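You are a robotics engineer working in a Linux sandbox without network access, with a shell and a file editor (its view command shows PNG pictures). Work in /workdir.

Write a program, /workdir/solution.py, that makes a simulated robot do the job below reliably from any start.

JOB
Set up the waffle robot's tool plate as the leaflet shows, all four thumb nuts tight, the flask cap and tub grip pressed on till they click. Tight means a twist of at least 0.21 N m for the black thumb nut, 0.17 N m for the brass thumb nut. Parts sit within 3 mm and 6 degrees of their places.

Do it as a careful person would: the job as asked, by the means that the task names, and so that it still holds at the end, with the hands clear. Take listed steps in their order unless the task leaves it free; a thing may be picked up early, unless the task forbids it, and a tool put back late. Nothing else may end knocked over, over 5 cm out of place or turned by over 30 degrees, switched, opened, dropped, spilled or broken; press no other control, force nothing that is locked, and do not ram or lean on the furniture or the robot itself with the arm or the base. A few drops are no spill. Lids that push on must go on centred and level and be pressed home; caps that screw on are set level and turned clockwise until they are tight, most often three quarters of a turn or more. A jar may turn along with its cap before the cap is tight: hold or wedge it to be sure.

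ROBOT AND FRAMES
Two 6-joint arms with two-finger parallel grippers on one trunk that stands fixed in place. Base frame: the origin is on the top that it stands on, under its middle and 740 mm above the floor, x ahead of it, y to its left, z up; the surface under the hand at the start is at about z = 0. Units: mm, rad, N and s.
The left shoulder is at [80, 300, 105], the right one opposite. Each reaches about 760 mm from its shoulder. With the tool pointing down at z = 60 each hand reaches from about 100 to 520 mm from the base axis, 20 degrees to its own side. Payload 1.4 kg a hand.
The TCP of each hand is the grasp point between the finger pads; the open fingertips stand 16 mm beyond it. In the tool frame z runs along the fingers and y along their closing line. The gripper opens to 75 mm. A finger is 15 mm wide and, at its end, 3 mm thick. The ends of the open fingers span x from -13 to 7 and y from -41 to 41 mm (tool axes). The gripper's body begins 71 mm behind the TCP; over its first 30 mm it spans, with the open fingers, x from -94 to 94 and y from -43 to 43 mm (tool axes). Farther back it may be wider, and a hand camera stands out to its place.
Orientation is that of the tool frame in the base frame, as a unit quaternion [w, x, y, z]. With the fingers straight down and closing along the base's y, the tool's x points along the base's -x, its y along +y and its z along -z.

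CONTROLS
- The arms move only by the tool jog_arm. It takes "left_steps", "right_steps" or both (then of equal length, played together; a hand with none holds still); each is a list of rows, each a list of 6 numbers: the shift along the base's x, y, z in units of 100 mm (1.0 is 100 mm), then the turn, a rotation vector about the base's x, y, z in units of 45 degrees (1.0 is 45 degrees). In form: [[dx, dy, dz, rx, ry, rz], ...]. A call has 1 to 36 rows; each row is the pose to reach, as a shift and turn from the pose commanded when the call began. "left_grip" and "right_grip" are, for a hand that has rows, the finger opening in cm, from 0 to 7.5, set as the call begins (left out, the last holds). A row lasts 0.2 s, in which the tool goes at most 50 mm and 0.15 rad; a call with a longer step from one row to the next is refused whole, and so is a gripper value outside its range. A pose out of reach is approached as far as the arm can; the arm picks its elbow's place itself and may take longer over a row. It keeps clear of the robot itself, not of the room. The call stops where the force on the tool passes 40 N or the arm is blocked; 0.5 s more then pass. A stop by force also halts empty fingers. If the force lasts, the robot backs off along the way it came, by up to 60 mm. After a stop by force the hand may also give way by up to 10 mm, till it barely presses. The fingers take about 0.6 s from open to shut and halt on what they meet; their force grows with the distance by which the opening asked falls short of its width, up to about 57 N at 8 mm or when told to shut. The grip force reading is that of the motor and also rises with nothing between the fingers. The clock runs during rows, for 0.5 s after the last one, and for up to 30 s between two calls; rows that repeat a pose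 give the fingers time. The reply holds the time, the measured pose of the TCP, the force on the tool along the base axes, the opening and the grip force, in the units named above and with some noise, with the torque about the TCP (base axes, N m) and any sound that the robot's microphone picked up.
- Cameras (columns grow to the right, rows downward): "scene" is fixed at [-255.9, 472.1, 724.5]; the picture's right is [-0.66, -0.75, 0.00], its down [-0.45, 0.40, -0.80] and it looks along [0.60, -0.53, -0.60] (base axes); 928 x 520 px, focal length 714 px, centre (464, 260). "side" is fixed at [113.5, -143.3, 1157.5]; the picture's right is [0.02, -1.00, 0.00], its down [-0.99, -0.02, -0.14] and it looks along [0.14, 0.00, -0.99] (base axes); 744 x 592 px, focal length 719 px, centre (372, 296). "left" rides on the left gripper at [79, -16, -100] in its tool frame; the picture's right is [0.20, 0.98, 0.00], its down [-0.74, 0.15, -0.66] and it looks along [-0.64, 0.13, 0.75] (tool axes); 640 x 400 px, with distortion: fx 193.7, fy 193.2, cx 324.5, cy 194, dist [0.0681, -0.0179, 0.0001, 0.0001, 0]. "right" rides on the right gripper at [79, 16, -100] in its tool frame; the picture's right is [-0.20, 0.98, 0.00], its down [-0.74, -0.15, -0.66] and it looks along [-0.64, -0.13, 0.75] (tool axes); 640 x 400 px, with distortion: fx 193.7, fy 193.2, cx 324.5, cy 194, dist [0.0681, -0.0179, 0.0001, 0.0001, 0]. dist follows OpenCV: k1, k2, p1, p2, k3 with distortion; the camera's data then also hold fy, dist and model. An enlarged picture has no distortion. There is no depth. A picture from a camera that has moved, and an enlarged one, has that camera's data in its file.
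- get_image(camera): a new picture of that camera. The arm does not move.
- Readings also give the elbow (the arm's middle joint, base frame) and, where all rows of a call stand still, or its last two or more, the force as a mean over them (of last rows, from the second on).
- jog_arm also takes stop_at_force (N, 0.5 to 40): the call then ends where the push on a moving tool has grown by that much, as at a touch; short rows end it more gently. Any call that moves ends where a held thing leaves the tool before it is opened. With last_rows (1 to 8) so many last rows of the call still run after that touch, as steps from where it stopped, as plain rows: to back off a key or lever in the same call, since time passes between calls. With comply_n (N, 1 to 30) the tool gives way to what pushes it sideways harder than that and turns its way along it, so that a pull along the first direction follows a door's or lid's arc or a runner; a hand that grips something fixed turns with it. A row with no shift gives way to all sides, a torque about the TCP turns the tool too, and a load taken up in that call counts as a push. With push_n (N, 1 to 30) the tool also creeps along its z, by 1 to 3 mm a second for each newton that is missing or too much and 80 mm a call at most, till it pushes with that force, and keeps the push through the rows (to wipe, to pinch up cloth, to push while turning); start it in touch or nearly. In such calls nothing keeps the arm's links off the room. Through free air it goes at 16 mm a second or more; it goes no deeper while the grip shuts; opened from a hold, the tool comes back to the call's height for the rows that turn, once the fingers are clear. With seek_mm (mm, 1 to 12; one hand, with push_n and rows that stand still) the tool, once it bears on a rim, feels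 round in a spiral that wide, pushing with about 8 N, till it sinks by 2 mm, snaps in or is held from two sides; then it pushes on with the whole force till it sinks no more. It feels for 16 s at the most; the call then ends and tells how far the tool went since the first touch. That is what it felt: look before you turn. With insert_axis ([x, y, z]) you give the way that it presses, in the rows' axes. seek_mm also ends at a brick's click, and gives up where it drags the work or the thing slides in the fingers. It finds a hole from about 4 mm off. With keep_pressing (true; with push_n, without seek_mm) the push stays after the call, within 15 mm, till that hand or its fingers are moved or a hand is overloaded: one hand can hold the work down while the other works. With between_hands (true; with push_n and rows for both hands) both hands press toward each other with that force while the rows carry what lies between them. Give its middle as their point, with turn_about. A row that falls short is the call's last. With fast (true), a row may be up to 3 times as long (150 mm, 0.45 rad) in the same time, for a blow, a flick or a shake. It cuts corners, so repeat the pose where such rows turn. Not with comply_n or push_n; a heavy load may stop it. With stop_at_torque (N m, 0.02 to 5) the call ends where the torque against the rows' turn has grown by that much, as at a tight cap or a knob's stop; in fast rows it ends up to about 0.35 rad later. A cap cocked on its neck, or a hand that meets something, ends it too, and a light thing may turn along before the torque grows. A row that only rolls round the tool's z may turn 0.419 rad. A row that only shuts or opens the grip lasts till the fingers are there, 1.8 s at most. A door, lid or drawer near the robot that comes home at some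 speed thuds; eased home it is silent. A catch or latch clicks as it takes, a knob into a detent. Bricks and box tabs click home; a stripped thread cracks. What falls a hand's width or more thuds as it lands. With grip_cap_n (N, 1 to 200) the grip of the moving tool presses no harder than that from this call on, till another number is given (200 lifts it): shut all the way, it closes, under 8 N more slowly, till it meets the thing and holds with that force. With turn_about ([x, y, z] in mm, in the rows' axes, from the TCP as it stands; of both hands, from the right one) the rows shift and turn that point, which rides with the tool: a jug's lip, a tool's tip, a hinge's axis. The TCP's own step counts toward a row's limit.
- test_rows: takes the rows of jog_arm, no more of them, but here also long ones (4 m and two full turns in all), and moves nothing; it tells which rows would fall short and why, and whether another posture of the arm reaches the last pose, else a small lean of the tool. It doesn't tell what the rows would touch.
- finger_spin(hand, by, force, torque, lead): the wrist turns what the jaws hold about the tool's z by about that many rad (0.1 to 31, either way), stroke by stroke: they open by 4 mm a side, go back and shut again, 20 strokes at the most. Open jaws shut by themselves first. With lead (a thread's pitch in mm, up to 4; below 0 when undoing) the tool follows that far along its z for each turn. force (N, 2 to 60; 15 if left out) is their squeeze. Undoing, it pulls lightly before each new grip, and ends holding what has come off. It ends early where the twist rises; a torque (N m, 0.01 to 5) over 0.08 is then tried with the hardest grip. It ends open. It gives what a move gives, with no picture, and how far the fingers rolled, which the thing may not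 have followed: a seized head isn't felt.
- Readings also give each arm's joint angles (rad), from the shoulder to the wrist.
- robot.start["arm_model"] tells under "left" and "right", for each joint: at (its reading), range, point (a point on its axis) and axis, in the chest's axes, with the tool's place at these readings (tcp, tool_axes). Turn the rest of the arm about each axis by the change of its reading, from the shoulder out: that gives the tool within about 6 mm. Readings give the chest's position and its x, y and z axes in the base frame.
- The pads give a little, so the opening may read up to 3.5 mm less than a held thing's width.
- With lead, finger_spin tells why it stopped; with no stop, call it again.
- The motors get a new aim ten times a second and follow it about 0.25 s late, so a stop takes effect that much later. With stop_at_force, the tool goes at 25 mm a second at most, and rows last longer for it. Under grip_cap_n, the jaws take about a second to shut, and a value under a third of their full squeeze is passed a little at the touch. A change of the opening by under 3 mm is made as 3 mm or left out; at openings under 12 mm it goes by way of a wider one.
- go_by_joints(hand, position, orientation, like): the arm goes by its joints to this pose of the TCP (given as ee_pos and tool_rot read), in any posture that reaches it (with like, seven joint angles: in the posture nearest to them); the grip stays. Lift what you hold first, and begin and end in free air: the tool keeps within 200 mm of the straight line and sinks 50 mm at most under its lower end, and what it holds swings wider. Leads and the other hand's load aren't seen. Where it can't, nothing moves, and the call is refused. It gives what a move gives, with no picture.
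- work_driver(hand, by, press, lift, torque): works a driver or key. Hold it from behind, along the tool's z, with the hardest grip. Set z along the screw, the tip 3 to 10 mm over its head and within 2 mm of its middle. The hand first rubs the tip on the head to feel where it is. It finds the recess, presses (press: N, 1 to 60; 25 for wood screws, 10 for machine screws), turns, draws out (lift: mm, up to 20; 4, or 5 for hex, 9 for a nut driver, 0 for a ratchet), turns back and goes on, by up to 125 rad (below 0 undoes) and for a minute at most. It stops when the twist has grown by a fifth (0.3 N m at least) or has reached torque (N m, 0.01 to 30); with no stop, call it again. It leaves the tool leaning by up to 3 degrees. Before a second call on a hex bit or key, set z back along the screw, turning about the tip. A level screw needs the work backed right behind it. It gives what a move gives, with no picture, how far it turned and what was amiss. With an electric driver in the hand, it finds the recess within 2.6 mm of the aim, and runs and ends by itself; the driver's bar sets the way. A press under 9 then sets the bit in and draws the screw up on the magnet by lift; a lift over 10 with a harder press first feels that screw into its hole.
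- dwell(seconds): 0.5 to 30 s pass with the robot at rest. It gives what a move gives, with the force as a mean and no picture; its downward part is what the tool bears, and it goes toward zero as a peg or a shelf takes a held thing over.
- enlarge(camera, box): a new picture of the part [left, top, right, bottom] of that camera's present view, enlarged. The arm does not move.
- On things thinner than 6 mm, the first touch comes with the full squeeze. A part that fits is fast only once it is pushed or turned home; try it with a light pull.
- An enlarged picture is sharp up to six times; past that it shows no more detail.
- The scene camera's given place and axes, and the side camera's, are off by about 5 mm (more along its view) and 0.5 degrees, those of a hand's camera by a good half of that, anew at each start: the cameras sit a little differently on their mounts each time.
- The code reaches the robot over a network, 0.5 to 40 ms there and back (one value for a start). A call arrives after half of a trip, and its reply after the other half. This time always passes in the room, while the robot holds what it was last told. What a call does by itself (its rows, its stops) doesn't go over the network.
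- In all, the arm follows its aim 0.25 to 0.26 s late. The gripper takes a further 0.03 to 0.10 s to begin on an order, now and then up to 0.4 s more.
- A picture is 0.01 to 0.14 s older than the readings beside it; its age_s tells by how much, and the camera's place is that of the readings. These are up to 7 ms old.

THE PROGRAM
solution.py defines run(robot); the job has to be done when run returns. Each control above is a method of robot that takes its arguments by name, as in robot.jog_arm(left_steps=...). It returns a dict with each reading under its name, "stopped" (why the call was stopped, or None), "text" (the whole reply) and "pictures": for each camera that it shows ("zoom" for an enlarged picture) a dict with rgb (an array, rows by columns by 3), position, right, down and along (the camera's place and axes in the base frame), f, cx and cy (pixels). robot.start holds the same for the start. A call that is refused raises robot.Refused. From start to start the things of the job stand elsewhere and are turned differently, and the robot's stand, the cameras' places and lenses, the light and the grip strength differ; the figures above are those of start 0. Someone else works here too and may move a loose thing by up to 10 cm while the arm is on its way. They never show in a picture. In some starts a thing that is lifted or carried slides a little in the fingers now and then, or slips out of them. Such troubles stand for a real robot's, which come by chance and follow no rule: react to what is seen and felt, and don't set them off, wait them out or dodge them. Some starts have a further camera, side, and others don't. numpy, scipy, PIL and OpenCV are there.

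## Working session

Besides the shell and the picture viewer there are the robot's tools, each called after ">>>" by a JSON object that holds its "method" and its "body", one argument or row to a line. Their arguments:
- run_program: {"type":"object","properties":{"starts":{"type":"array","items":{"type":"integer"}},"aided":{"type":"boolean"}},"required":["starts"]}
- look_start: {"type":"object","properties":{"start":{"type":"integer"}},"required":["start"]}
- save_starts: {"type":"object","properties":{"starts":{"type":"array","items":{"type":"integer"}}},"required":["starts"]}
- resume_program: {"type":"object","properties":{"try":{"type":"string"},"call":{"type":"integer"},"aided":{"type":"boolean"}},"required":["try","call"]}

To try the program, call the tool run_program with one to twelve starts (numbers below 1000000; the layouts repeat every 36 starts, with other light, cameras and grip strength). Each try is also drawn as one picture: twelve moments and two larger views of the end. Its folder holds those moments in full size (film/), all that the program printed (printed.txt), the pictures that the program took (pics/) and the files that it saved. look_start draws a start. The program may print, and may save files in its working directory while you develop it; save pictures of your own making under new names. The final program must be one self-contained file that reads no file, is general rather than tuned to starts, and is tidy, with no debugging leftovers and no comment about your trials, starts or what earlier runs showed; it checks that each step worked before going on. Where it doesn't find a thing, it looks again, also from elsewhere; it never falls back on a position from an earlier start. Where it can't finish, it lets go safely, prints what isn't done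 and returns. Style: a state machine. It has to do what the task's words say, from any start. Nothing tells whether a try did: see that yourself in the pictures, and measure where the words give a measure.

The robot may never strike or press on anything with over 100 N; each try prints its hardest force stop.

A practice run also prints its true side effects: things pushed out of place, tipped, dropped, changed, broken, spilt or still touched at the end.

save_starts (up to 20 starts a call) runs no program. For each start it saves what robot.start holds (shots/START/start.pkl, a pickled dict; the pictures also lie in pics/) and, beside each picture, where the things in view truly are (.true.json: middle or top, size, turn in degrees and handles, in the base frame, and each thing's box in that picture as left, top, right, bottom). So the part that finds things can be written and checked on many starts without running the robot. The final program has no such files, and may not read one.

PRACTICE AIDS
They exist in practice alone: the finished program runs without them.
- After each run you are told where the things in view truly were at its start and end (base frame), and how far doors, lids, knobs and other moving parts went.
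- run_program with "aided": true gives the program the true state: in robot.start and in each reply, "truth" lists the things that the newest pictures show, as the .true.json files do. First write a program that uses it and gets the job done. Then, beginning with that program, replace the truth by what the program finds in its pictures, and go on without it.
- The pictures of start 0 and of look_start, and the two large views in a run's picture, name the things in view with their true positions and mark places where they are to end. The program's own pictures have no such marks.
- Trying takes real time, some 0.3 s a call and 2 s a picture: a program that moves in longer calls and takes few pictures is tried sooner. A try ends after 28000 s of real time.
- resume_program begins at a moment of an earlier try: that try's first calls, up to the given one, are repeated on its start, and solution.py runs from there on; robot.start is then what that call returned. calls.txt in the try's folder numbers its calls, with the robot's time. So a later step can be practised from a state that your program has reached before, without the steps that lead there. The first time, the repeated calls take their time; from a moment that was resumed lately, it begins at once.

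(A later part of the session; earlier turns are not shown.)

```bash
cd /workdir; cat src/a_geometry.py src/b_kinematics.py src/c_shapes.py
```

```text
"""Sets up the waffle robot's tool plate as its leaflet shows.

The parts are found by fitting edge models to the cameras' pictures. One Kalman filter holds
their poses together with the errors of both arms and of all cameras, and every picture refines
it. A planner picks grasps and stopovers, and a state machine takes the parts through the
leaflet's steps, checking each one. Lengths are in mm and angles in rad.
"""
import itertools
from dataclasses import dataclass, field

import cv2
import numpy as np
from scipy.spatial import ConvexHull
from scipy.spatial.transform import Rotation

# ---------------------------------------------------------------------------------- geometry

DEG = np.pi / 180
X, Y, Z = np.eye(3)


def rot(vector):
    """The rotation matrix of a rotation vector."""
    return cv2.Rodrigues(np.array(vector, float))[0]


def rotvec(matrix):
    """The rotation vector of a rotation matrix or of a pose."""
    return Rotation.from_matrix(matrix[..., :3, :3]).as_rotvec()


def frame(rotation=np.eye(3), origin=(0, 0, 0)):
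    pose = np.eye(4)
    pose[:3, :3], pose[:3, 3] = rotation, origin
    return pose


def shift(x=0.0, y=0.0, z=0.0):
    return frame(origin=(x, y, z))


def turn(axis, angle):
    return frame(rot(axis * angle))


def inv(pose):
    rotation = pose[:3, :3].T
    return frame(rotation, -rotation @ pose[:3, 3])


def apply(pose, points):
    return np.asarray(points, float) @ pose[:3, :3].T + pose[:3, 3]


def nudged(pose, twist):
    """The pose shifted by twist[:3] and turned about its own origin by twist[3:]."""
    return frame(rot(twist[3:]) @ pose[:3, :3], pose[:3, 3] + twist[:3])


def twist_between(start, end):
    """The twist that nudges one pose into another."""
    return np.r_[end[:3, 3] - start[:3, 3], rotvec(end[:3, :3] @ start[:3, :3].T)]


def lever(offset):
    """Takes a twist about one point to the same motion about the point at this offset."""
    x, y, z = offset
    matrix = np.eye(6)
    matrix[:3, 3:] = [[0, z, -y], [-z, 0, x], [y, -x, 0]]
    return matrix


def both(rotation):
    """Turns both halves of a twist into other axes."""
    return np.kron(np.eye(2), rotation[:3, :3])


def heading(pose):
    return np.arctan2(pose[1, 0], pose[0, 0])


def norm(vectors):
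    return np.linalg.norm(vectors, axis=-1)


def unit(vectors):
    return vectors / (norm(vectors)[..., None] + 1e-12)


def grid(*axes):
    """All combinations of the values on the axes, one in each row."""
    return np.stack(np.meshgrid(*axes, indexing='ij'), -1).reshape(-1, len(axes)).astype(float)
from a_geometry import *

# -------------------------------------------------------------------------------- kinematics
# The joints are counted as yaw, shoulder, elbow, pitch, swing and roll. With all at zero the
# upper arm stands upright, the forearm points ahead and the fingers point down.

SIDES = {'left': 1, 'right': -1}
FINGERS_DOWN = np.diag([-1.0, 1.0, -1.0, 1.0])
JOINT_AXES = np.array([Z, Y, Y, Y, X, Z])
UPPER_ARM, FOREARM, WRIST, TCP = 264.0, (245.0, 0.0, 60.0), 74.0, (-44.0, 0.0, -166.3)
LINKS = np.array([(0, 0, 0), (20, 0, 0), (0, 0, UPPER_ARM), FOREARM, (0, 0, -WRIST), (0, 0, 0)])
JOINT_LOW = np.array([-2.58, -1.536, -1.536, -3.107, -1.536, -2.059])
JOINT_HIGH = np.array([2.58, 2.059, 1.483, -0.035, 1.536, 2.059])
FLANGE = shift(*TCP) @ FINGERS_DOWN


def shoulder(hand):
    return np.array([60.0, 300.0 * SIDES[hand], 105.0])


def posture(hand, degrees):
    """Joint readings from those of the right arm, in degrees."""
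    return np.array(degrees) * DEG * (1 if hand == 'right' else np.array([-1, 1, 1, 1, -1, -1]))


def link_frames(hand, joints):
    """The frames of the six links and of the tool."""
    frames = [shift(*shoulder(hand))]
    for axis, link, angle in zip(JOINT_AXES, LINKS, joints):
        frames.append(frames[-1] @ frame(rot(axis * angle), link))
    return frames[1:] + [frames[-1] @ FLANGE]


def tool_pose(hand, joints):
    return link_frames(hand, joints)[-1]


def solve_joints(hand, poses, offsets=0.0):
    """The joint readings for one or many tool poses, and how far they keep from their limits."""
    links = poses @ inv(FLANGE)
    x, y, z = np.moveaxis(links[..., :3, 3] - shoulder(hand), -1, 0)
    yaw = np.arctan2(y, x)
    cos, sin = np.cos(yaw)[..., None], np.sin(yaw)[..., None]
    ahead = cos * links[..., 0, :3] + sin * links[..., 1, :3]
    aside = cos * links[..., 1, :3] - sin * links[..., 0, :3]
    swing = np.arcsin(np.clip(-aside[..., 2], -1, 1))
    roll = np.arctan2(aside[..., 0], aside[..., 1])
    pitch = np.arctan2(ahead[..., 2], links[..., 2, 2])
    out = np.hypot(x, y) - LINKS[1, 0] + WRIST * np.sin(pitch)
    up = z + WRIST * np.cos(pitch)
    forearm = norm(FOREARM)
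    cosine = (out ** 2 + up ** 2 - UPPER_ARM ** 2 - forearm ** 2) / (2 * UPPER_ARM * forearm)
    bend = np.arccos(np.clip(cosine, -1, 1))
    lean = np.arctan2(out, up) - np.arctan2(forearm * np.sin(bend),
                                            UPPER_ARM + forearm * np.cos(bend))
    elbow = bend - np.arctan2(FOREARM[0], FOREARM[2])
    joints = np.stack([yaw, lean, elbow, pitch - lean - elbow, swing, roll], -1) - offsets
    spare = np.minimum(joints - JOINT_LOW, JOINT_HIGH - joints).min(-1)
    return joints, np.minimum(spare, (bend - 20 * DEG) / 3)


def gravity_torques(frames):
    """Roughly what the arm's own weight asks of each joint (N m)."""
    masses = ((1.2, (0, 0, 132)), (1.0, (120, 0, 50)), (0.4, (0, 0, 0)), (0.4, (0, 0, 0)),
              (0.7, (-10, 0, -70)))
    torques, weight, moment = np.zeros(6), 0.0, np.zeros(3)
    for joint in range(5, 0, -1):
        mass, centre = masses[joint - 1]
        weight += mass
        moment += mass * apply(frames[joint], centre)
        arm = moment - weight * frames[joint][:3, 3]
        axis = frames[joint][:3, :3] @ JOINT_AXES[joint]
        torques[joint] = 9.81e-3 * (axis[1] * arm[0] - axis[0] * arm[1])
    return torques


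def read_pose(reply, hand):
    rotation = Rotation.from_quat(np.roll(reply[hand + '_tool_rot'], -1)).as_matrix()
    return frame(rotation, reply[hand + '_ee_pos'])


def camera_mount(hand):
    """The hand camera's frame (right, down, along) in the tool frame."""
    side = SIDES[hand]
    along = unit(np.array([-0.6428, 0.1333 * side, 0.7543]))
    down = unit(np.cross(along, (0.203 * side, 0.9792, 0)))
    return frame(np.c_[np.cross(down, along), down, along], (78.7, -16.3 * side, -99.7))
from b_kinematics import *

# ------------------------------------------------------------------------------------ shapes

CORNERS = ((1, 1), (1, -1), (-1, 1), (-1, -1))


def rounded_outline(width, length, radius, spacing):
    """Points and outward normals round a rectangle with rounded corners."""
    points, normals = [], []
    for quarter in range(4):
        normal = rot(Z * quarter * np.pi / 2) @ X
        tangent = np.cross(Z, normal)
        out, run = ((width / 2, length / 2 - radius), (length / 2, width / 2 - radius))[quarter % 2]
        for place in midpoints(max(2, round(2 * run / spacing)) if run > 0 else 0):
            points.append(normal * out + tangent * run * (2 * place - 1))
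            normals.append(normal)
        for place in midpoints(max(round(radius * np.pi / 2 / spacing), 0 if run > 0 else 3)):
            normals.append(rot(Z * place * np.pi / 2) @ normal)
            points.append(normal * (out - radius) + tangent * run + radius * normals[-1])
    return np.array(points), np.array(normals)


def midpoints(count):
    return (np.arange(count) + 0.5) / max(count, 1)


class Shape:
    """A thing in its own frame: the edges that it shows and the convex solids that it fills."""

    def __init__(self, spacing=2.0):
        self.spacing = spacing
        self.creases = np.zeros((0, 13))  # point, tangent, both faces' normals, needs both faces
        self.flanks = np.zeros((0, 7))  # centre, radius, slope, quadrant
        self.wires = np.zeros((0, 7))  # point on the axis, tangent, radius
        self.balls, self.solids = [], []
        self.planes = np.zeros((0, 16, 4))
        self.middle, self.radius = np.zeros(3), 0.0

    def ring(self, x, y, width, length, radius, z, kind, keep=None):
        """A level outline. Its kind tells from where it can be seen."""
        points, normals = rounded_outline(width, length, radius, self.spacing)
        points += (x, y, z)
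        wall, face, hollow = {'top': (1, 1, 0), 'foot': (1, -1, 0), 'rim': (-1, 1, 0),
                              'mouth': (-1, -1, 0), 'floor': (-1, 1, 1), 'mark': (0, 1, 0),
                              'seam': (1, 0, 0), 'clear': (0, 0, 0)}[kind]
        ones = np.ones((len(points), 1))
        rows = np.c_[points, np.cross(Z, normals), normals * wall, ones * Z * face, ones * hollow]
        self.creases = np.r_[self.creases, rows[keep(*points.T[:2])] if keep else rows]

    def line(self, start, end):
        places = midpoints(max(2, round(norm(np.subtract(end, start)) / self.spacing)))[:, None]
        along = np.subtract(end, start, dtype=float)
        rows = np.c_[start + places * along, places * 0 + unit(along), np.zeros((len(places), 7))]
        self.creases = np.r_[self.creases, rows]

    def flank(self, x, y, radii, heights, quadrant=(0, 0)):
        """An upright round wall, which shows an edge wherever the sight grazes it."""
        (r0, r1), (z0, z1) = radii, heights
        rows = [(x, y, z0 + (z1 - z0) * t, r0 + (r1 - r0) * t, (r1 - r0) / (z1 - z0), *quadrant)
                for t in midpoints(max(2, round((z1 - z0) / self.spacing)))]
        self.flanks = np.r_[self.flanks, rows]

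    def wire(self, points, tangents, radius):
        """A thin round bar, which shows an edge on either side."""
        ones = np.ones((len(points), 1))
        self.wires = np.r_[self.wires, np.c_[points, ones * tangents, ones * radius]]

    def hull(self, corners):
        hull = ConvexHull(corners)
        planes = np.unique(hull.equations.round(4), axis=0)
        rows = max(len(planes), self.planes.shape[1])
        padded = [np.resize(each, (rows, 4)) for each in (*self.planes, planes)]
        self.planes = np.array(padded)
        self.solids.append(hull.points[hull.vertices])
        corners = np.vstack(self.solids)
        self.middle = (corners.min(0) + corners.max(0)) / 2
        self.radius = norm(corners - self.middle).max()

    def solid(self, x, y, width, length, z0, z1, radius=0.0):
        angles = np.array([0, 30, 60, 90]) * DEG if radius > 3 else np.array([0, 90]) * DEG
        self.hull([(x + i * (width / 2 - radius * (1 - np.cos(a))),
                    y + j * (length / 2 - radius * (1 - np.sin(a))), z)
                   for i, j in CORNERS for a in angles for z in (z0, z1)])

    def block(self, x, y, width, length, z0, z1, radius=0.5, rings=('top', 'foot'), keep=None,
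              corners=CORNERS, solid=True):
        for kind in rings:
            self.ring(x, y, width, length, radius, z1 if kind == 'top' else z0, kind, keep)
        for i, j in corners:
            self.flank(x + i * (width / 2 - radius), y + j * (length / 2 - radius),
                       (radius, radius), (z0, z1), (i, j))
        if solid:
            self.solid(x, y, width, length, z0, z1, radius)

    def disc(self, x, y, diameter, z, kind):
        self.ring(x, y, diameter, diameter, diameter / 2, z, kind)

    def rod(self, x, y, diameter, z0, z1, rings=('top', 'foot')):
        self.block(x, y, diameter, diameter, z0, z1, diameter / 2, rings, corners=())
        self.flank(x, y, (diameter / 2, diameter / 2), (z0, z1))

    def pin(self, x, y, diameter, z0, z1, chamfer):
        tip = diameter - 2 * chamfer
        self.rod(x, y, diameter, z0, z1 - chamfer, rings=('foot',))
        self.block(x, y, tip, tip, z0, z1, tip / 2, rings=('top',), corners=())

    def tray(self, width, length, height, wall, floor):
        self.block(0, 0, width, length, 0, height, 4, solid=False)
        self.ring(0, 0, width - 2 * wall, length - 2 * wall, 0.3, height, 'rim')
        self.ring(0, 0, width - 2 * wall, length - 2 * wall, 0.3, floor, 'floor')
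        self.walls(0, width, length, height, wall, floor)

    def walls(self, y, width, length, height, wall, floor):
        self.solid(0, y, width, length, 0, floor, 4)
        for side in (1, -1):
            self.solid(side * (width - wall) / 2, y, wall, length - 5, 0, height)
            self.solid(0, y + side * (length - wall) / 2, width - 5, wall, 0, height)

    def edges(self, eye):
        """The points and tangents of the edges that an eye sees."""
        creases = self.creases
        sight = unit(eye - creases[:, :3])
        facing = np.c_[(sight * creases[:, 6:9]).sum(1), (sight * creases[:, 9:12]).sum(1)]
        shown = np.where(creases[:, 12] > 0, facing.min(1) > 0.08,
                         (facing.max(1) > 0.05) | ~creases[:, 6:12].any(1))
        found = [creases[shown, :6], *self._grazed_flanks(eye)]
        across = unit(np.cross(self.wires[:, 3:6], eye - self.wires[:, :3])) * self.wires[:, 6:]
        found += [np.c_[self.wires[:, :3] + side * across, self.wires[:, 3:6]] for side in (1, -1)]
        for height, radius, low, high in self.balls:
            sight = eye - height * Z
            near = radius / norm(sight)
            first = unit(np.cross(sight, (0.01, 0.02, 1)))
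            angles = 2 * np.pi * midpoints(64)[:, None]
            out = first * np.cos(angles) + np.cross(unit(sight), first) * np.sin(angles)
            points = height * Z + radius * (unit(sight) * near + out * np.sqrt(1 - near ** 2))
            rows = np.c_[points, np.cross(unit(sight), out)]
            found.append(rows[(points[:, 2] > low) & (points[:, 2] < high)])
        found = np.vstack(found)
        found = found[~self.hides(found[:, :3], eye, -0.3)]
        return found[:, :3], found[:, 3:]

    def _grazed_flanks(self, eye):
        flanks = self.flanks
        sight = eye - flanks[:, :3]
        cosine = (flanks[:, 3] + flanks[:, 4] * sight[:, 2]) / (norm(sight[:, :2]) + 1e-6)
        for side in (1, -1):
            angle = np.arctan2(sight[:, 1], sight[:, 0]) + side * np.arccos(np.clip(cosine, -1, 1))
            out = np.c_[np.cos(angle), np.sin(angle), 0 * angle]
            rows = np.c_[flanks[:, :3] + out * flanks[:, 3:4], unit(out * flanks[:, 4:5] + Z)]
            yield rows[(abs(cosine) < 0.97) & (out[:, :2] * flanks[:, 5:7] >= 0).all(1)]

    def hides(self, points, eye, grow):
        """Which sight lines from the points to the eye pass through the grown solids."""
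        hidden = np.zeros(len(points), bool)
        sight = eye - points
        nearest = np.clip(((self.middle - points) * sight).sum(1) / (sight * sight).sum(1), 0, 1)
        near = norm(points + sight * nearest[:, None] - self.middle) < self.radius + 3
        if near.any() and self.solids:
            planes = self.planes.reshape(-1, 4)
            depth = grow - planes[:, 3] - points[near] @ planes[:, :3].T
            rate = sight[near] @ planes[:, :3].T
            rate[abs(rate) < 1e-9] = 1e-9
            crossing, size = depth / rate, (-1, *self.planes.shape[:2])
            enters = np.where(rate < 0, crossing, 0).reshape(size).max(2)
            leaves = np.where(rate > 0, crossing, 1).reshape(size).min(2)
            hidden[near] = (np.maximum(enters, 0) < np.minimum(leaves, 1)).any(1)
        return hidden


# Each part's origin is the middle of its main body's underside, as it sits on the plate. The
# plate's x runs to the right and its y away from the robot.

PLATE_TOP, STUD_Y, STUD_TOP, PIN_GAP = 12.0, -78.0, 34.0, 26.0
STUD_X = {'dock': -125.0, 'holder': -35.0, 'cradle': 50.0}
HOLE_Y = {'dock': -67.0, 'holder': -69.0, 'cradle': -105.0}
TUBE, PULL_PINS = (130.0, 45.0), (130.0, -55.0)


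def plate_shape():
    shape = Shape(5.0)
    shape.block(0, 0, 350, 200, 0, PLATE_TOP, 7)
    shape.spacing = 2.0
    for x in STUD_X.values():
        shape.pin(x, STUD_Y, 8, PLATE_TOP, STUD_TOP, 1.5)
        shape.pin(x, STUD_Y + PIN_GAP, 8, PLATE_TOP, 23, 1.5)
    for side in (1, -1):
        shape.pin(PULL_PINS[0] + 13 * side, PULL_PINS[1], 8, PLATE_TOP, 26, 1.5)
    for i, j in CORNERS:
        shape.disc(165 * i, 90 * j, 4.2, PLATE_TOP, 'mark')
    shape.rod(*TUBE, 32, PLATE_TOP, 64)
    return shape


def mount_shape(kind):
    """The dock, the holder or the cradle, with its tab."""
    shape = Shape(2.5 if kind == 'cradle' else 2.0)
    if kind == 'dock':
        shape.tray(70, 54, 12, 4, 4)
    elif kind == 'cradle':
        shape.tray(58, 130, 16, 3, 4)
    else:
        shape.block(0, 0, 58, 58, 0, 36, 4)
        shape.disc(0, 0, 51, 36, 'rim')
    root = HOLE_Y[kind] + 40
    shape.block(0, root - 25.5, 30, 59, 0, 10, 4, keep=lambda x, y: y < root - 1,
                corners=((1, -1), (-1, -1)))
    for y in (HOLE_Y[kind], HOLE_Y[kind] + PIN_GAP):
        shape.disc(0, y, 9, 10, 'rim')
    return shape


def fork_body_shape():
    shape = Shape()
    shape.block(0, 0, 60, 44, 0, 10, 2, rings=('foot',))
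    shape.block(0, 0, 25, 44, 10, 16, 0.3, rings=('top',), corners=())
    for i in (1, -1):
        shape.block(27.75 * i, 0, 4.5, 44, 10, 16, 0.3, rings=('top',), corners=((i, 1), (i, -1)))
        for j in (1, -1):
            shape.block(19 * i, 20.25 * j, 15, 3.5, 10, 13, 0.1, rings=('top',), corners=(),
                        keep=lambda x, y: abs(abs(x) - 19) < 6.5)
    shape.pin(0, 0, 6, 16, 45, 1)
    return shape


def skewer_shape():
    shape = Shape()
    shape.block(0, 0, 12, 36, 0, 12)
    shape.wire(grid([0], np.arange(19.5, 92, 3), [6]), Y, 1.5)
    shape.solid(0, 62, 2.4, 88, 4.8, 7.2)
    return shape


def clamp_shape():
    shape = Shape()
    shape.block(0, 0, 60, 36, 0, 16, 2.5, rings=('top',))
    shape.ring(0, 0, 60, 36, 2.5, 0, 'foot', keep=lambda x, y: abs(abs(x) - 19) > 7)
    shape.disc(0, 0, 6.8, 16, 'rim')
    return shape


def nut_shape(diameter, collar, bore):
    shape = Shape()
    shape.rod(0, 0, diameter, 5, 16)
    shape.rod(0, 0, collar, 0, 5, rings=('foot',))
    shape.disc(0, 0, bore, 16, 'rim')
    shape.disc(0, 0, bore, 0, 'mouth')
    return shape


def cap_shape():
    shape = Shape()
    shape.rod(0, 0, 29, 0, 17.5)
    return shape


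def flask_shape():
    shape = Shape()
    shape.balls.append((20, 24.2, 4, 41))
    shape.flank(0, 0, (10.5, 10.5), (46, 92))
    shape.disc(0, 0, 21, 92, 'clear')
    shape.solid(0, 0, 19, 19, 0, 91, 9.5)
    shape.hull([(r * np.cos(a), r * np.sin(a), z) for a in np.arange(8) * np.pi / 4
                for r, z in ((12, 0), (23, 14), (23, 26), (11, 41))])
    return shape


def tub_shape():
    shape = Shape(2.5)
    shape.block(0, 49, 50, 24, 0, 36, 2)
    shape.block(0, 49, 12, 12, 36, 45, 2)
    shape.block(0, -12, 48, 97, 0, 41, 4, rings=('foot',), solid=False)
    rim, normals = rounded_outline(47.6, 96.8, 4, 3.0)
    shape.wire(rim + (0, -12, 42), np.cross(Z, normals), 1.2)
    shape.ring(0, -12, 42.6, 90, 2, 2.5, 'floor')
    shape.walls(-12, 48, 97, 41, 1, 2.5)
    return shape


def pull_shape():
    shape = Shape()
    shape.block(0, 0, 50, 36, 25, 31.5, 4, rings=('top',))
    shape.block(0, 0, 50, 36, 0, 19.5, 4, rings=('foot',))
    shape.block(0, 0, 52.6, 38.6, 19.5, 25, 5)
    return shape


def brush_shape():
    shape = Shape()
    shape.rod(0, 0, 30, 48, 71.5)
    shape.rod(0, 0, 22, 38, 48, rings=('foot',))
    shape.flank(0, 0, (8, 6), (0, 24))
    shape.disc(0, 0, 16, 0, 'foot')
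    shape.solid(0, 0, 12, 12, 0, 38, 6)
    shape.solid(0, 0, 15.5, 15.5, 0, 3, 7.75)
    return shape


def grip_shape():
    shape = Shape()
    shape.block(0, 0, 32, 22, 0, 27, 2)
    shape.ring(0, 0, 32, 22, 2, 11, 'seam')
    shape.ring(0, 0, 12.2, 12.2, 0.1, 0, 'mouth')
    return shape


def stand_shape():
    shape = Shape()
    shape.block(0, 0, 46, 46, 0, 52, 4)
    shape.disc(0, 0, 24, 52, 'rim')
    return shape


def leaflet_shape(width=423.0, depth=157.0, height=260.0):
    shape = Shape(6.0)
    face = [(-width / 2, 0, 0), (width / 2, 0, 0), (width / 2, depth, height),
            (-width / 2, depth, height)]
    for start, end in zip(face, face[1:] + face[:1]):
        shape.line(start, end)
    shape.hull(face + [(side * width / 2, 2 * depth, 0) for side in (1, -1)])
    return shape


OPEN = 75.0
TIP_IN, TIP_OUT, TIP_BACK = (5.04, 0.17, 15.6), (5.99, 2.71, 15.87), (-6.24, -0.12, 14.55)
KNUCKLE, ROOT, HEEL = (6.09, 7.56, -12.01), (6.34, 24.99, -54.31), (-40.58, 1.13, -24.8)


def finger_shape(side):
    """One finger in the tool frame, with its pad at y = 0."""
    shape = Shape()
    corners = [TIP_IN, TIP_OUT, TIP_BACK, KNUCKLE, ROOT, HEEL, (6, 0, -10), (7, 2.5, -63),
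               (7, 26, -63), (-50, 1, -63), (-50, 20, -63)]
    shape.hull(np.array(corners) * (1, side, 1))
    return shape


def open_fingers_shape():
    """The outline that the open fingers show to their own camera."""
    shape = Shape(1.0)
    for side, (start, end, first, last) in itertools.product((1, -1), (
            (TIP_OUT, KNUCKLE, 0.08, 0.9), (KNUCKLE, ROOT, 0.05, 0.8), (TIP_IN, TIP_OUT, 0.2, 0.8),
            (TIP_IN, TIP_BACK, 0.25, 0.85), (TIP_BACK, HEEL, 0.08, 0.7))):
        start, end = (np.array([start, end]) + Y * OPEN / 2) * (1, side, 1)
        shape.line(start + first * (end - start), start + last * (end - start))
    shape.radius = 60.0
    return shape


def palm_shape():
    shape = Shape()
    shape.solid(-42, 0, 104, 110, -90, -60)
    shape.solid(-44, 0, 70, 70, -200, -90, 35)
    return shape


FINGERS = {side: finger_shape(side) for side in (1, -1)}
PALM = palm_shape()
```

```bash
cd /workdir; cat src/d_views.py src/e_parts.py
```

```text
from c_shapes import *

# ------------------------------------------------------------------------------------- views


def picture_pose(picture):
    axes = np.array([picture['right'], picture['down'], picture['along']], float).T
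    left, _, right = np.linalg.svd(axes)
    return frame(left @ right, picture['position'])


def lens_matrix(picture):
    return np.array([[picture['f'], 0, picture['cx'] - 0.5],
                     [0, picture.get('fy', picture['f']), picture['cy'] - 0.5], [0, 0, 1]])


def stitch(whole, tiles):
    """One undistorted picture from enlarged tiles, with the exposure of the whole picture."""
    focal = float(np.median([tile['f'] for tile in tiles]))
    starts = [-np.array([tile['cx'], tile['cy']]) / tile['f'] for tile in tiles]
    ends = [start + np.array(tile['rgb'].shape[1::-1]) / tile['f']
            for start, tile in zip(starts, tiles)]
    low, high = np.min(starts, 0), np.max(ends, 0)
    result = dict(whole, f=focal, fy=focal, cx=-low[0] * focal, cy=-low[1] * focal)
    size = tuple(int(extent) for extent in (high - low) * focal)

    def warped(picture):
        lens = np.array(picture.get('dist', np.zeros(5)))
        u, v = cv2.initUndistortRectifyMap(lens_matrix(picture), lens, None, lens_matrix(result),
                                           size, cv2.CV_32F)
        height, width = picture['rgb'].shape[:2]
        rgb = cv2.remap(picture['rgb'], u, v, cv2.INTER_CUBIC, borderMode=cv2.BORDER_REPLICATE)
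        return rgb.astype(np.float32), np.minimum(np.minimum(u, width - 1 - u),
                                                  np.minimum(v, height - 1 - v))

    backdrop, depth = warped(whole)
    total, weights = backdrop * 1e-3, np.full(depth.shape, 1e-3, np.float32)
    for tile in tiles:
        rgb, inside = warped(tile)
        shared = ((inside > 0) & (depth > 0) & (rgb[..., 0] < 240))[::4, ::4]
        gain = (backdrop[::4, ::4][shared].sum(0) + 1) / (rgb[::4, ::4][shared].sum(0) + 1)
        weight = np.clip(inside, 0, 30) ** 2
        total += rgb * gain * weight[..., None]
        weights += weight
    result['rgb'] = np.clip(total / weights[..., None], 0, 255).astype(np.uint8)
    result['blank'] = (weights < 0.5) & (depth < 0)
    return result


class View:
    """An undistorted picture with the present estimate of its camera's pose."""

    def __init__(self, camera, picture):
        self.camera = camera
        self.given = picture_pose(picture)
        self.pose = self.given
        self.focal, self.centre = picture['f'], lens_matrix(picture)[:2, 2]
        self.rgb = picture['rgb']
        self.size = np.array(self.rgb.shape[1::-1])
        self.blocked = picture.get('blank', np.zeros(self.rgb.shape[:2])).astype(np.uint8)
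        self.screens = []  # (shape, pose in the camera's frame) of the camera's own hand
        self._cache = {}

    @property
    def eye(self):
        return self.pose[:3, 3]

    def project(self, points):
        """Pixels and depths of points."""
        local = (points - self.eye) @ self.pose[:3, :3]
        depth = np.maximum(local[..., 2], 1e-3)
        return local[..., :2] / depth[..., None] * self.focal + self.centre, depth

    def scale_at(self, point):
        """Pixels for each mm at a point."""
        return self.focal / max(self.project(point)[1], 30.0)

    def lookup(self, image, pixels):
        """The image's values at the pixels; it may be a reduced copy of the picture."""
        ratio = image.shape[1] / self.size[0]
        u = np.clip((pixels[..., 0] + 0.5) * ratio, 0, image.shape[1] - 1).astype(np.int32)
        v = np.clip((pixels[..., 1] + 0.5) * ratio, 0, image.shape[0] - 1).astype(np.int32)
        return image[v, u]

    def within(self, pixels):
        return ((pixels > 3) & (pixels < self.size - 4)).all(-1)

    def shows(self, points):
        """Which points lie in the picture, clear of the robot's arms."""
        pixels, depth = self.project(points)
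        return self.within(pixels) & (depth > 20) & (self.lookup(self.blocked, pixels) == 0)

    def fill(self, image, corners, value=1):
        """Paints the outline of a convex solid."""
        pixels, depth = self.project(corners)
        pixels = np.clip(pixels[depth > 10], -3e4, 3e4)
        if len(pixels) > 2:
            cv2.fillConvexPoly(image, cv2.convexHull(pixels.round().astype(np.int32)), value)

    def smooth(self, sigma):
        if ('smooth', sigma) not in self._cache:
            blurred = cv2.GaussianBlur(self.rgb.astype(np.float32), (0, 0), sigma)
            self._cache['smooth', sigma] = blurred
        return self._cache['smooth', sigma]

    def edge_field(self, blur):
        """Edges as vectors at twice their normal's angle, spread over about so many pixels."""
        level = int(np.clip(round(2 * np.log2(max(blur, 1.0))), 0, 11))
        if ('field', level) not in self._cache:
            sigma = 2 ** (level / 2)
            step = max(1, int(sigma / 2))
            image = self._thin_edges()
            if step > 1:
                image = cv2.resize(image, None, fx=1 / step, fy=1 / step,
                                   interpolation=cv2.INTER_AREA)
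            image = cv2.GaussianBlur(image, (0, 0), sigma / step) * (2.5 * sigma)
            image /= np.maximum(1, np.hypot(image[..., :1], image[..., 1:]))
            image[[0, -1]], image[:, [0, -1]] = 0, 0
            self._cache['field', level] = np.ascontiguousarray(image).view(np.complex64)[..., 0]
        return self._cache['field', level]

    def _thin_edges(self):
        if 'thin' not in self._cache:
            image = self.smooth(1.2)
            floor = cv2.transform(image, np.full((1, 3), 0.05 / 3))[..., None] + 4
            gx, gy = (cv2.Sobel(image, -1, *order) * 0.225 / floor for order in ((1, 0), (0, 1)))
            thin = cv2.Canny((gx * 200).astype(np.int16), (gy * 200).astype(np.int16), 50, 90,
                             L2gradient=True)
            where = np.nonzero((thin > 0) & (self.blocked == 0))
            gx, gy = gx[where], gy[where]
            xx, xy, yy = (gx * gx).sum(1), (gx * gy).sum(1), (gy * gy).sum(1)
            self._cache['thin'] = np.zeros((*thin.shape, 2), np.float32)
            self._cache['thin'][where] = np.c_[xx - yy, 2 * xy] / (xx + yy + 0.6)[:, None]
        return self._cache['thin']

    def nearest_edges(self, pixels, normals, reach):
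        """How far along each normal the likeliest edge lies (pixels), and its strength (0 to 1)."""
        sigma, step = (0.7, 0.5) if reach < 5 else (1.2, 1.0) if reach < 12 else (2.0, 2.0)
        count = int(np.ceil(reach / step)) + 2
        offsets = np.arange(-count, count + 1) * step
        line = pixels[:, None] + normals[:, None] * offsets[:, None]
        profile = 0
        for aside in (-1.5, 0, 1.5):
            spots = (line + aside * sigma * normals[:, None, ::-1] * (1, -1)).astype(np.float32)
            profile = profile + cv2.remap(self.smooth(sigma), spots, None, cv2.INTER_LINEAR,
                                          borderMode=cv2.BORDER_REPLICATE) / 3
        slope = norm(profile[:, 2:] - profile[:, :-2]) * (sigma + 0.6) / (2 * step)
        before, here, after, offsets = slope[:, :-2], slope[:, 1:-1], slope[:, 2:], offsets[2:-2]
        contrast = (here / (profile[:, 2:-2].mean(2) * 0.05 + 4)) ** 2
        strength = np.where((here >= before) & (here > after), contrast / (contrast + 1), 0)
        merit = strength * (here / (here.max(1, keepdims=True) + 1e-6)) ** 0.3
        best = np.arange(len(pixels)), (merit * np.exp(-1.4 * (offsets / reach) ** 2)).argmax(1)
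        bend = np.minimum(before[best] - 2 * here[best] + after[best], -1e-6)
        fraction = np.clip(0.5 * (before[best] - after[best]) / bend, -0.5, 0.5)
        return offsets[best[1]] + step * fraction, strength[best]


def visible_edges(view, shape, pose, others=()):
    """Points and tangents (six columns) of the edges that a posed shape shows in a view."""
    points, tangents = shape.edges(apply(inv(pose), view.eye))
    edges = np.c_[apply(pose, points), tangents @ pose[:3, :3].T]
    sight = unit(edges[:, :3] - view.eye)
    edges = edges[view.shows(edges[:, :3]) & (abs((sight * edges[:, 3:]).sum(1)) < 0.96)]
    screens = [(other, view.pose @ place, 1.0) for other, place in view.screens]
    for other, place, grow in screens + [(*each, 0.3) for each in others]:
        if len(edges):
            back = inv(place)
            edges = edges[~other.hides(apply(back, edges[:, :3]), apply(back, view.eye), grow)]
    return edges


def moved(edges, motion):
    return np.c_[apply(motion, edges[:, :3]), edges[:, 3:] @ motion[:3, :3].T]


def about(point, twist):
    """The motion of a twist about a point."""
    return nudged(shift(*point), twist) @ shift(*-point)


def edge_normals(view, edges):
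    """The edges' pixels, their normals in the picture, and the pixels that a mm moves them."""
    pixels, depth = view.project(edges[:, :3])
    normals = unit(view.project(edges[:, :3] + 0.1 * edges[:, 3:])[0] - pixels)[:, ::-1] * (-1, 1)
    axes = view.pose[:3, :3]
    off_axis = ((pixels - view.centre) * normals).sum(1)[:, None]
    return pixels, normals, (normals @ axes[:, :2].T * view.focal - off_axis * axes[:, 2]) / depth[:, None]


def doubled(normals):
    """Multiplying an edge field by these and taking the real part tells how well it agrees."""
    return ((normals[..., 0] - 1j * normals[..., 1]) ** 2).astype(np.complex64)


def edge_spread(view, edges, centre, cov):
    """The standard deviation (pixels) that an uncertain twist gives the edges' places."""
    gains = edge_normals(view, edges)[2]
    rows = np.c_[gains, np.cross(edges[:, :3] - centre, gains)]
    return float(np.sqrt(np.percentile(((rows @ cov) * rows).sum(1), 90)))


def search(view, edges, centre, cov):
    """The likely twist about a centre that lays the edges best on those of the picture."""
    spread = edge_spread(view, edges, centre, cov)
    finest = max(1.5, 0.6 * view.scale_at(centre))
    if spread < finest:
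        return np.zeros(6)
    random = np.random.default_rng(0)
    edges = edges[random.permutation(len(edges))[:260]]
    agreement = doubled(edge_normals(view, edges)[1])
    values, vectors = np.linalg.eigh(cov)
    root = vectors * np.sqrt(np.maximum(values, 0))
    seeds, width, count = np.zeros((1, 6)), 1.2, 3000 if spread > 5 * finest else 800
    while True:
        blur = max(finest, spread * width / 4.5)
        draws = np.r_[seeds, np.repeat(seeds, count // len(seeds), 0)]
        draws[len(seeds):] += width * random.standard_normal((len(draws) - len(seeds), 6))
        twists = draws @ root.T
        turns = Rotation.from_rotvec(twists[:, 3:]).as_matrix()
        points = (edges[:, :3] - centre) @ turns.transpose(0, 2, 1) + centre + twists[:, None, :3]
        scores = (view.lookup(view.edge_field(blur), view.project(points)[0]) * agreement).real
        order = np.argsort(0.002 * (draws ** 2).sum(1) - scores.mean(1))
        if spread * width < 1.5 * finest:
            return twists[order[0]]
        seeds, width, count = draws[order[:12]], width / 2.2, 720


@dataclass
class Fit:
    """Where a picture puts some edges."""
    motion: np.ndarray  # takes them from where they were expected to where they are seen
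    information: np.ndarray  # of a further twist about the moved centre
    pull: np.ndarray  # the information times the further twist that the picture alone asks for
    support: float  # the share of the edges that the picture shows


def refine(view, edges, centre, cov, start, rounds=(2.5, 2.0, 1.5, 1.2, 1.0, 1.0)):
    """Fits edges to a picture by a twist that is expected within cov of the start."""
    scale = view.scale_at(centre)
    twist, unit_reach = np.zeros(6), max(2.0, 0.8 * scale)
    for widen in rounds:
        motion = about(centre + start[:3], twist) @ about(centre, start)
        now = moved(edges, motion)
        pixels, normals, gains = edge_normals(view, now)
        offsets, strengths = view.nearest_edges(pixels, normals, unit_reach * widen)
        closeness = 1 / (1 + (offsets / (0.35 * unit_reach * widen)) ** 2)
        weights = strengths * closeness / (3 * (0.4 ** 2 + (0.12 * scale) ** 2))
        rows = np.c_[gains, np.cross(now[:, :3] - apply(motion, centre), gains)]
        information, pull = rows.T @ (rows * weights[:, None]), rows.T @ (weights * offsets)
        twist = np.linalg.solve(np.eye(6) + cov @ information, cov @ (pull + information @ twist))
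    near = np.exp(-(offsets / (0.6 * unit_reach)) ** 4)
    return Fit(motion, information, pull, float(np.mean(np.minimum(1, 1.6 * strengths) * near)))


def ball_points(centre, radius):
    return centre + radius * unit(grid(*[(-1, 0, 1)] * 3))


def block_robot(view, links):
    """Marks where the arms (their links' frames, by hand) and the camera pole hide the table."""
    rods = [((0, 0, 0), (0, 0, 60), 60), ((0, 0, 60), (-300, 0, 800), 35)]
    for hand, frames in links.items():
        yaw, upper, elbow, pitch, swing, roll, tool = frames[:, :3, 3]
        rods += [(yaw * (1, 1, 0), yaw, 48), (upper, elbow, 55)]
        if hand != view.camera:
            knee = apply(frames[2], (20, 0, 60))
            rods += [(elbow, knee, 60), (knee, pitch, 45), (pitch, swing, 50),
                     (swing, apply(frames[4], (90, 0, 0)), 40),
                     (roll, apply(frames[6], (-44, 0, -75)), 50),
                     (apply(frames[6], (-30, -45, -60)), apply(frames[6], (-30, 45, -60)), 50),
                     (apply(frames[6], (0, -25, -10)), apply(frames[6], (0, 25, -10)), 30),
                     (apply(frames[6], (0, 0, -115)), apply(frames[6], (88, 0, -111)), 32)]
    for start, end, radius in rods:
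        stops = np.linspace(start, end, 5)
        for pair in zip(stops, stops[1:]):
            view.fill(view.blocked, np.vstack([ball_points(stop, radius) for stop in pair]))
from d_views import *

# ------------------------------------------------------------------------------------- parts

UPRIGHT = np.eye(4)


def lowest(shape, pose):
    return apply(pose, np.vstack(shape.solids))[:, 2].min()


@dataclass
class Pinch:
    """A place where two faces of a part can be taken between the fingers."""
    centre: tuple
    axis: np.ndarray
    width: float
    depth: float  # how far the fingertips best reach beyond the centre
    cost: float = 0.0


@dataclass(eq=False)
class Kind:
    name: str
    shape: Shape
    colour: str = 'grey'
    core: tuple = ()  # width, length, bottom and top of the plain piece by which it is spotted
    pinches: tuple = ()
    count: int = 1
    folds: int = 1  # how many times it looks the same in a turn; 0 if it is round
    fixed: bool = False
    support: float = 0.5  # the share of its edges that a picture must show
    squeeze: float = 200.0  # the most that the fingers may press on it (N)
    play: float = 0.0  # how far it can shift in its seat
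    reversible: bool = False  # it looks much the same turned end for end
    tips: tuple = ((X, 0),)  # the ways it may lie on the table, the usual one first

    def doubt(self, pose, deviations):
        """The covariance of a twist of such a part. A round one's turn about its axis is left out."""
        root = np.diag(deviations)
        if not self.folds:
            root[3:] -= 0.99 * np.outer(pose[:3, 2], pose[:3, 2]) @ root[3:]
        return root @ root.T

    @property
    def rests(self):
        tipped = [turn(axis, degrees * DEG) for axis, degrees in self.tips]
        return [shift(z=-lowest(self.shape, each)) @ each for each in tipped]

    @property
    def symmetries(self):
        count = self.folds or 24
        return np.array([turn(Z, 2 * np.pi * i / count) for i in range(count)])

    def mismatch(self, pose, other):
        """How far apart two poses of such a part are: their middles, and their turn."""
        turns = norm(rotvec(pose[:3, :3].T @ (other @ self.symmetries)[:, :3, :3]))
        if not self.folds:
            turns = np.arccos(np.clip(pose[:3, 2] @ other[:3, 2], -1, 1))
        return norm(apply(pose, self.shape.middle) - apply(other, self.shape.middle)), turns.min()


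def tab_pinch(kind):
    return Pinch((0, HOLE_Y[kind] + 11, 6), X, 30, 4)


KINDS = {kind.name: kind for kind in (
    Kind('plate', plate_shape(), 'grey', (350, 200, 0, 12), fixed=True),
    Kind('leaflet', leaflet_shape(), fixed=True),
    Kind('stand', stand_shape(), 'grey', (46, 46, 0, 52), folds=4, fixed=True),
    Kind('cradle', mount_shape('cradle'), 'blue', (58, 130, 0, 16),
         (Pinch((0, -45, 9), X, 58, 6), Pinch((0, -10, 9), X, 58, 6, 1),
          Pinch((0, 40, 9), X, 58, 6, 4), tab_pinch('cradle'))),
    Kind('holder', mount_shape('holder'), 'red', (58, 58, 0, 36),
         (tab_pinch('holder'), Pinch((0, -5, 22), X, 58, 10, 0.5), Pinch((0, 0, 24), Y, 58, 9, 2))),
    Kind('dock', mount_shape('dock'), 'black', (70, 54, 0, 12),
         (tab_pinch('dock'), Pinch((25, 0, 7), Y, 54, 4, 3), Pinch((-25, 0, 7), Y, 54, 4, 3))),
    Kind('nut', nut_shape(28, 19, 8.7), 'black', (28, 28, 5, 16), (Pinch((0, 0, 10.5), X, 28, 7),),
         count=3, folds=0),
    Kind('body', fork_body_shape(), 'grey', (60, 44, 0, 16),
         (Pinch((0, 0, 13), X, 60, 3.5), Pinch((0, 0, 13), Y, 44, 3.5), Pinch((0, 0, 8), X, 60, 5),
          Pinch((0, 0, 8), Y, 44, 5)), folds=2, play=1),
    Kind('skewer', skewer_shape(), 'white', (12, 36, 0, 12),
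         (Pinch((0, 0, 9.5), X, 12, 2), Pinch((0, 9, 9.5), X, 12, 2), Pinch((0, -9, 9.5), X, 12, 2, 0.5),
          Pinch((0, 0, 7), X, 12, 4), Pinch((0, 0, 11), Y, 36, 2, 4)), count=2, play=1),
    Kind('clamp', clamp_shape(), 'grey', (60, 36, 0, 16),
         (Pinch((0, 0, 9), X, 60, 6), Pinch((0, 0, 9), Y, 36, 6)), folds=2, play=1),
    Kind('brass', nut_shape(24, 18, 6.6), 'yellow', (24, 24, 5, 16), (Pinch((0, 0, 10.5), X, 24, 7),),
         folds=0),
    Kind('tub', tub_shape(), 'white', (50, 122, 0, 36),
         (Pinch((0, 10, 30), X, 50, 12), Pinch((0, 47, 26), X, 50, 10), Pinch((0, -30, 30), X, 50, 12, 2),
          Pinch((0, 48, 28), Y, 26, 6, 4)),
         support=0.45, play=1),
    Kind('flask', flask_shape(), 'white', (46, 46, 14, 26), (Pinch((0, 0, 68), X, 21, 12),), folds=0,
         support=0.45, play=1.3),
    Kind('grip', grip_shape(), 'grey', (32, 22, 0, 27),
         (Pinch((0, 0, 13.5), X, 32, 8), Pinch((0, 0, 13.5), X, 32, 2, 1), Pinch((0, 0, 13.5), Y, 22, 8),
          Pinch((0, 0, 13.5), Z, 27, 6, 1)), folds=2, reversible=True,
         tips=((X, 90), (X, 0), (X, 180), (Y, 90))),
    Kind('cap', cap_shape(), 'yellow', (29, 29, 0, 18), (Pinch((0, 0, 10), X, 29, 7),), folds=0),
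    Kind('brush', brush_shape(), 'green', (30, 30, 48, 72), (Pinch((0, 0, 61), X, 30, 9),), folds=0),
    Kind('pull', pull_shape(), 'corded', (51, 37, 0, 32),
         (Pinch((0, 0, 18), Y, 37, 11), Pinch((0, 0, 18), X, 51, 11)), folds=2, support=0.45),
)}
OPEN_FINGERS = Kind('fingers', open_fingers_shape(), fixed=True, support=0.6)


@dataclass(eq=False)
class Step:
    """One part's place in the leaflet."""
    label: str
    part: str
    base: str  # the part that it sits on
    seat: tuple  # where it ends, in that part's frame
    travel: float  # how far above its seat it first meets anything
    bearing: float = 0.0  # how far above its seat it comes to rest by its own weight
    lead: float = 0.0  # the pitch of a nut's thread
    twist: float = 0.0  # at which a nut is tight (N m)
    clicks: bool = False


def leaflet_steps():
    names = {'cradle': 'tub cradle', 'holder': 'flask holder', 'dock': 'fork dock'}
    for part, name in names.items():
        yield Step(name, part, 'plate', (STUD_X[part], STUD_Y - HOLE_Y[part], PLATE_TOP), 22)
    for part, name in names.items():
        yield Step(f'black nut of the {name}', 'nut', 'plate', (STUD_X[part], STUD_Y, 22), 12, 7, 1.25, 0.21)
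    yield Step('fork body', 'body', 'dock', (0, 0, 4), 8)
    yield Step('left skewer', 'skewer', 'body', (-19, 0, 10), 6)
    yield Step('right skewer', 'skewer', 'body', (19, 0, 10), 6)
    yield Step('fork clamp', 'clamp', 'body', (0, 0, 19.5), 25.5)
    yield Step('brass nut', 'brass', 'body', (0, 0, 35.5), 9.5, 5.5, 1.0, 0.17)
    yield Step('batter tub', 'tub', 'cradle', (0, 0, 4), 12)
    yield Step('flask', 'flask', 'holder', (0, 0, 4), 32)
    yield Step('tub grip', 'grip', 'tub', (0, 49, 36), 9, 4, clicks=True)
    yield Step('flask cap', 'cap', 'flask', (0, 0, 78), 14, 5, clicks=True)
    yield Step('oil brush', 'brush', 'plate', (*TUBE, 16), 48)
    yield Step('pull block', 'pull', 'plate', (*PULL_PINS, PLATE_TOP), 14)
```

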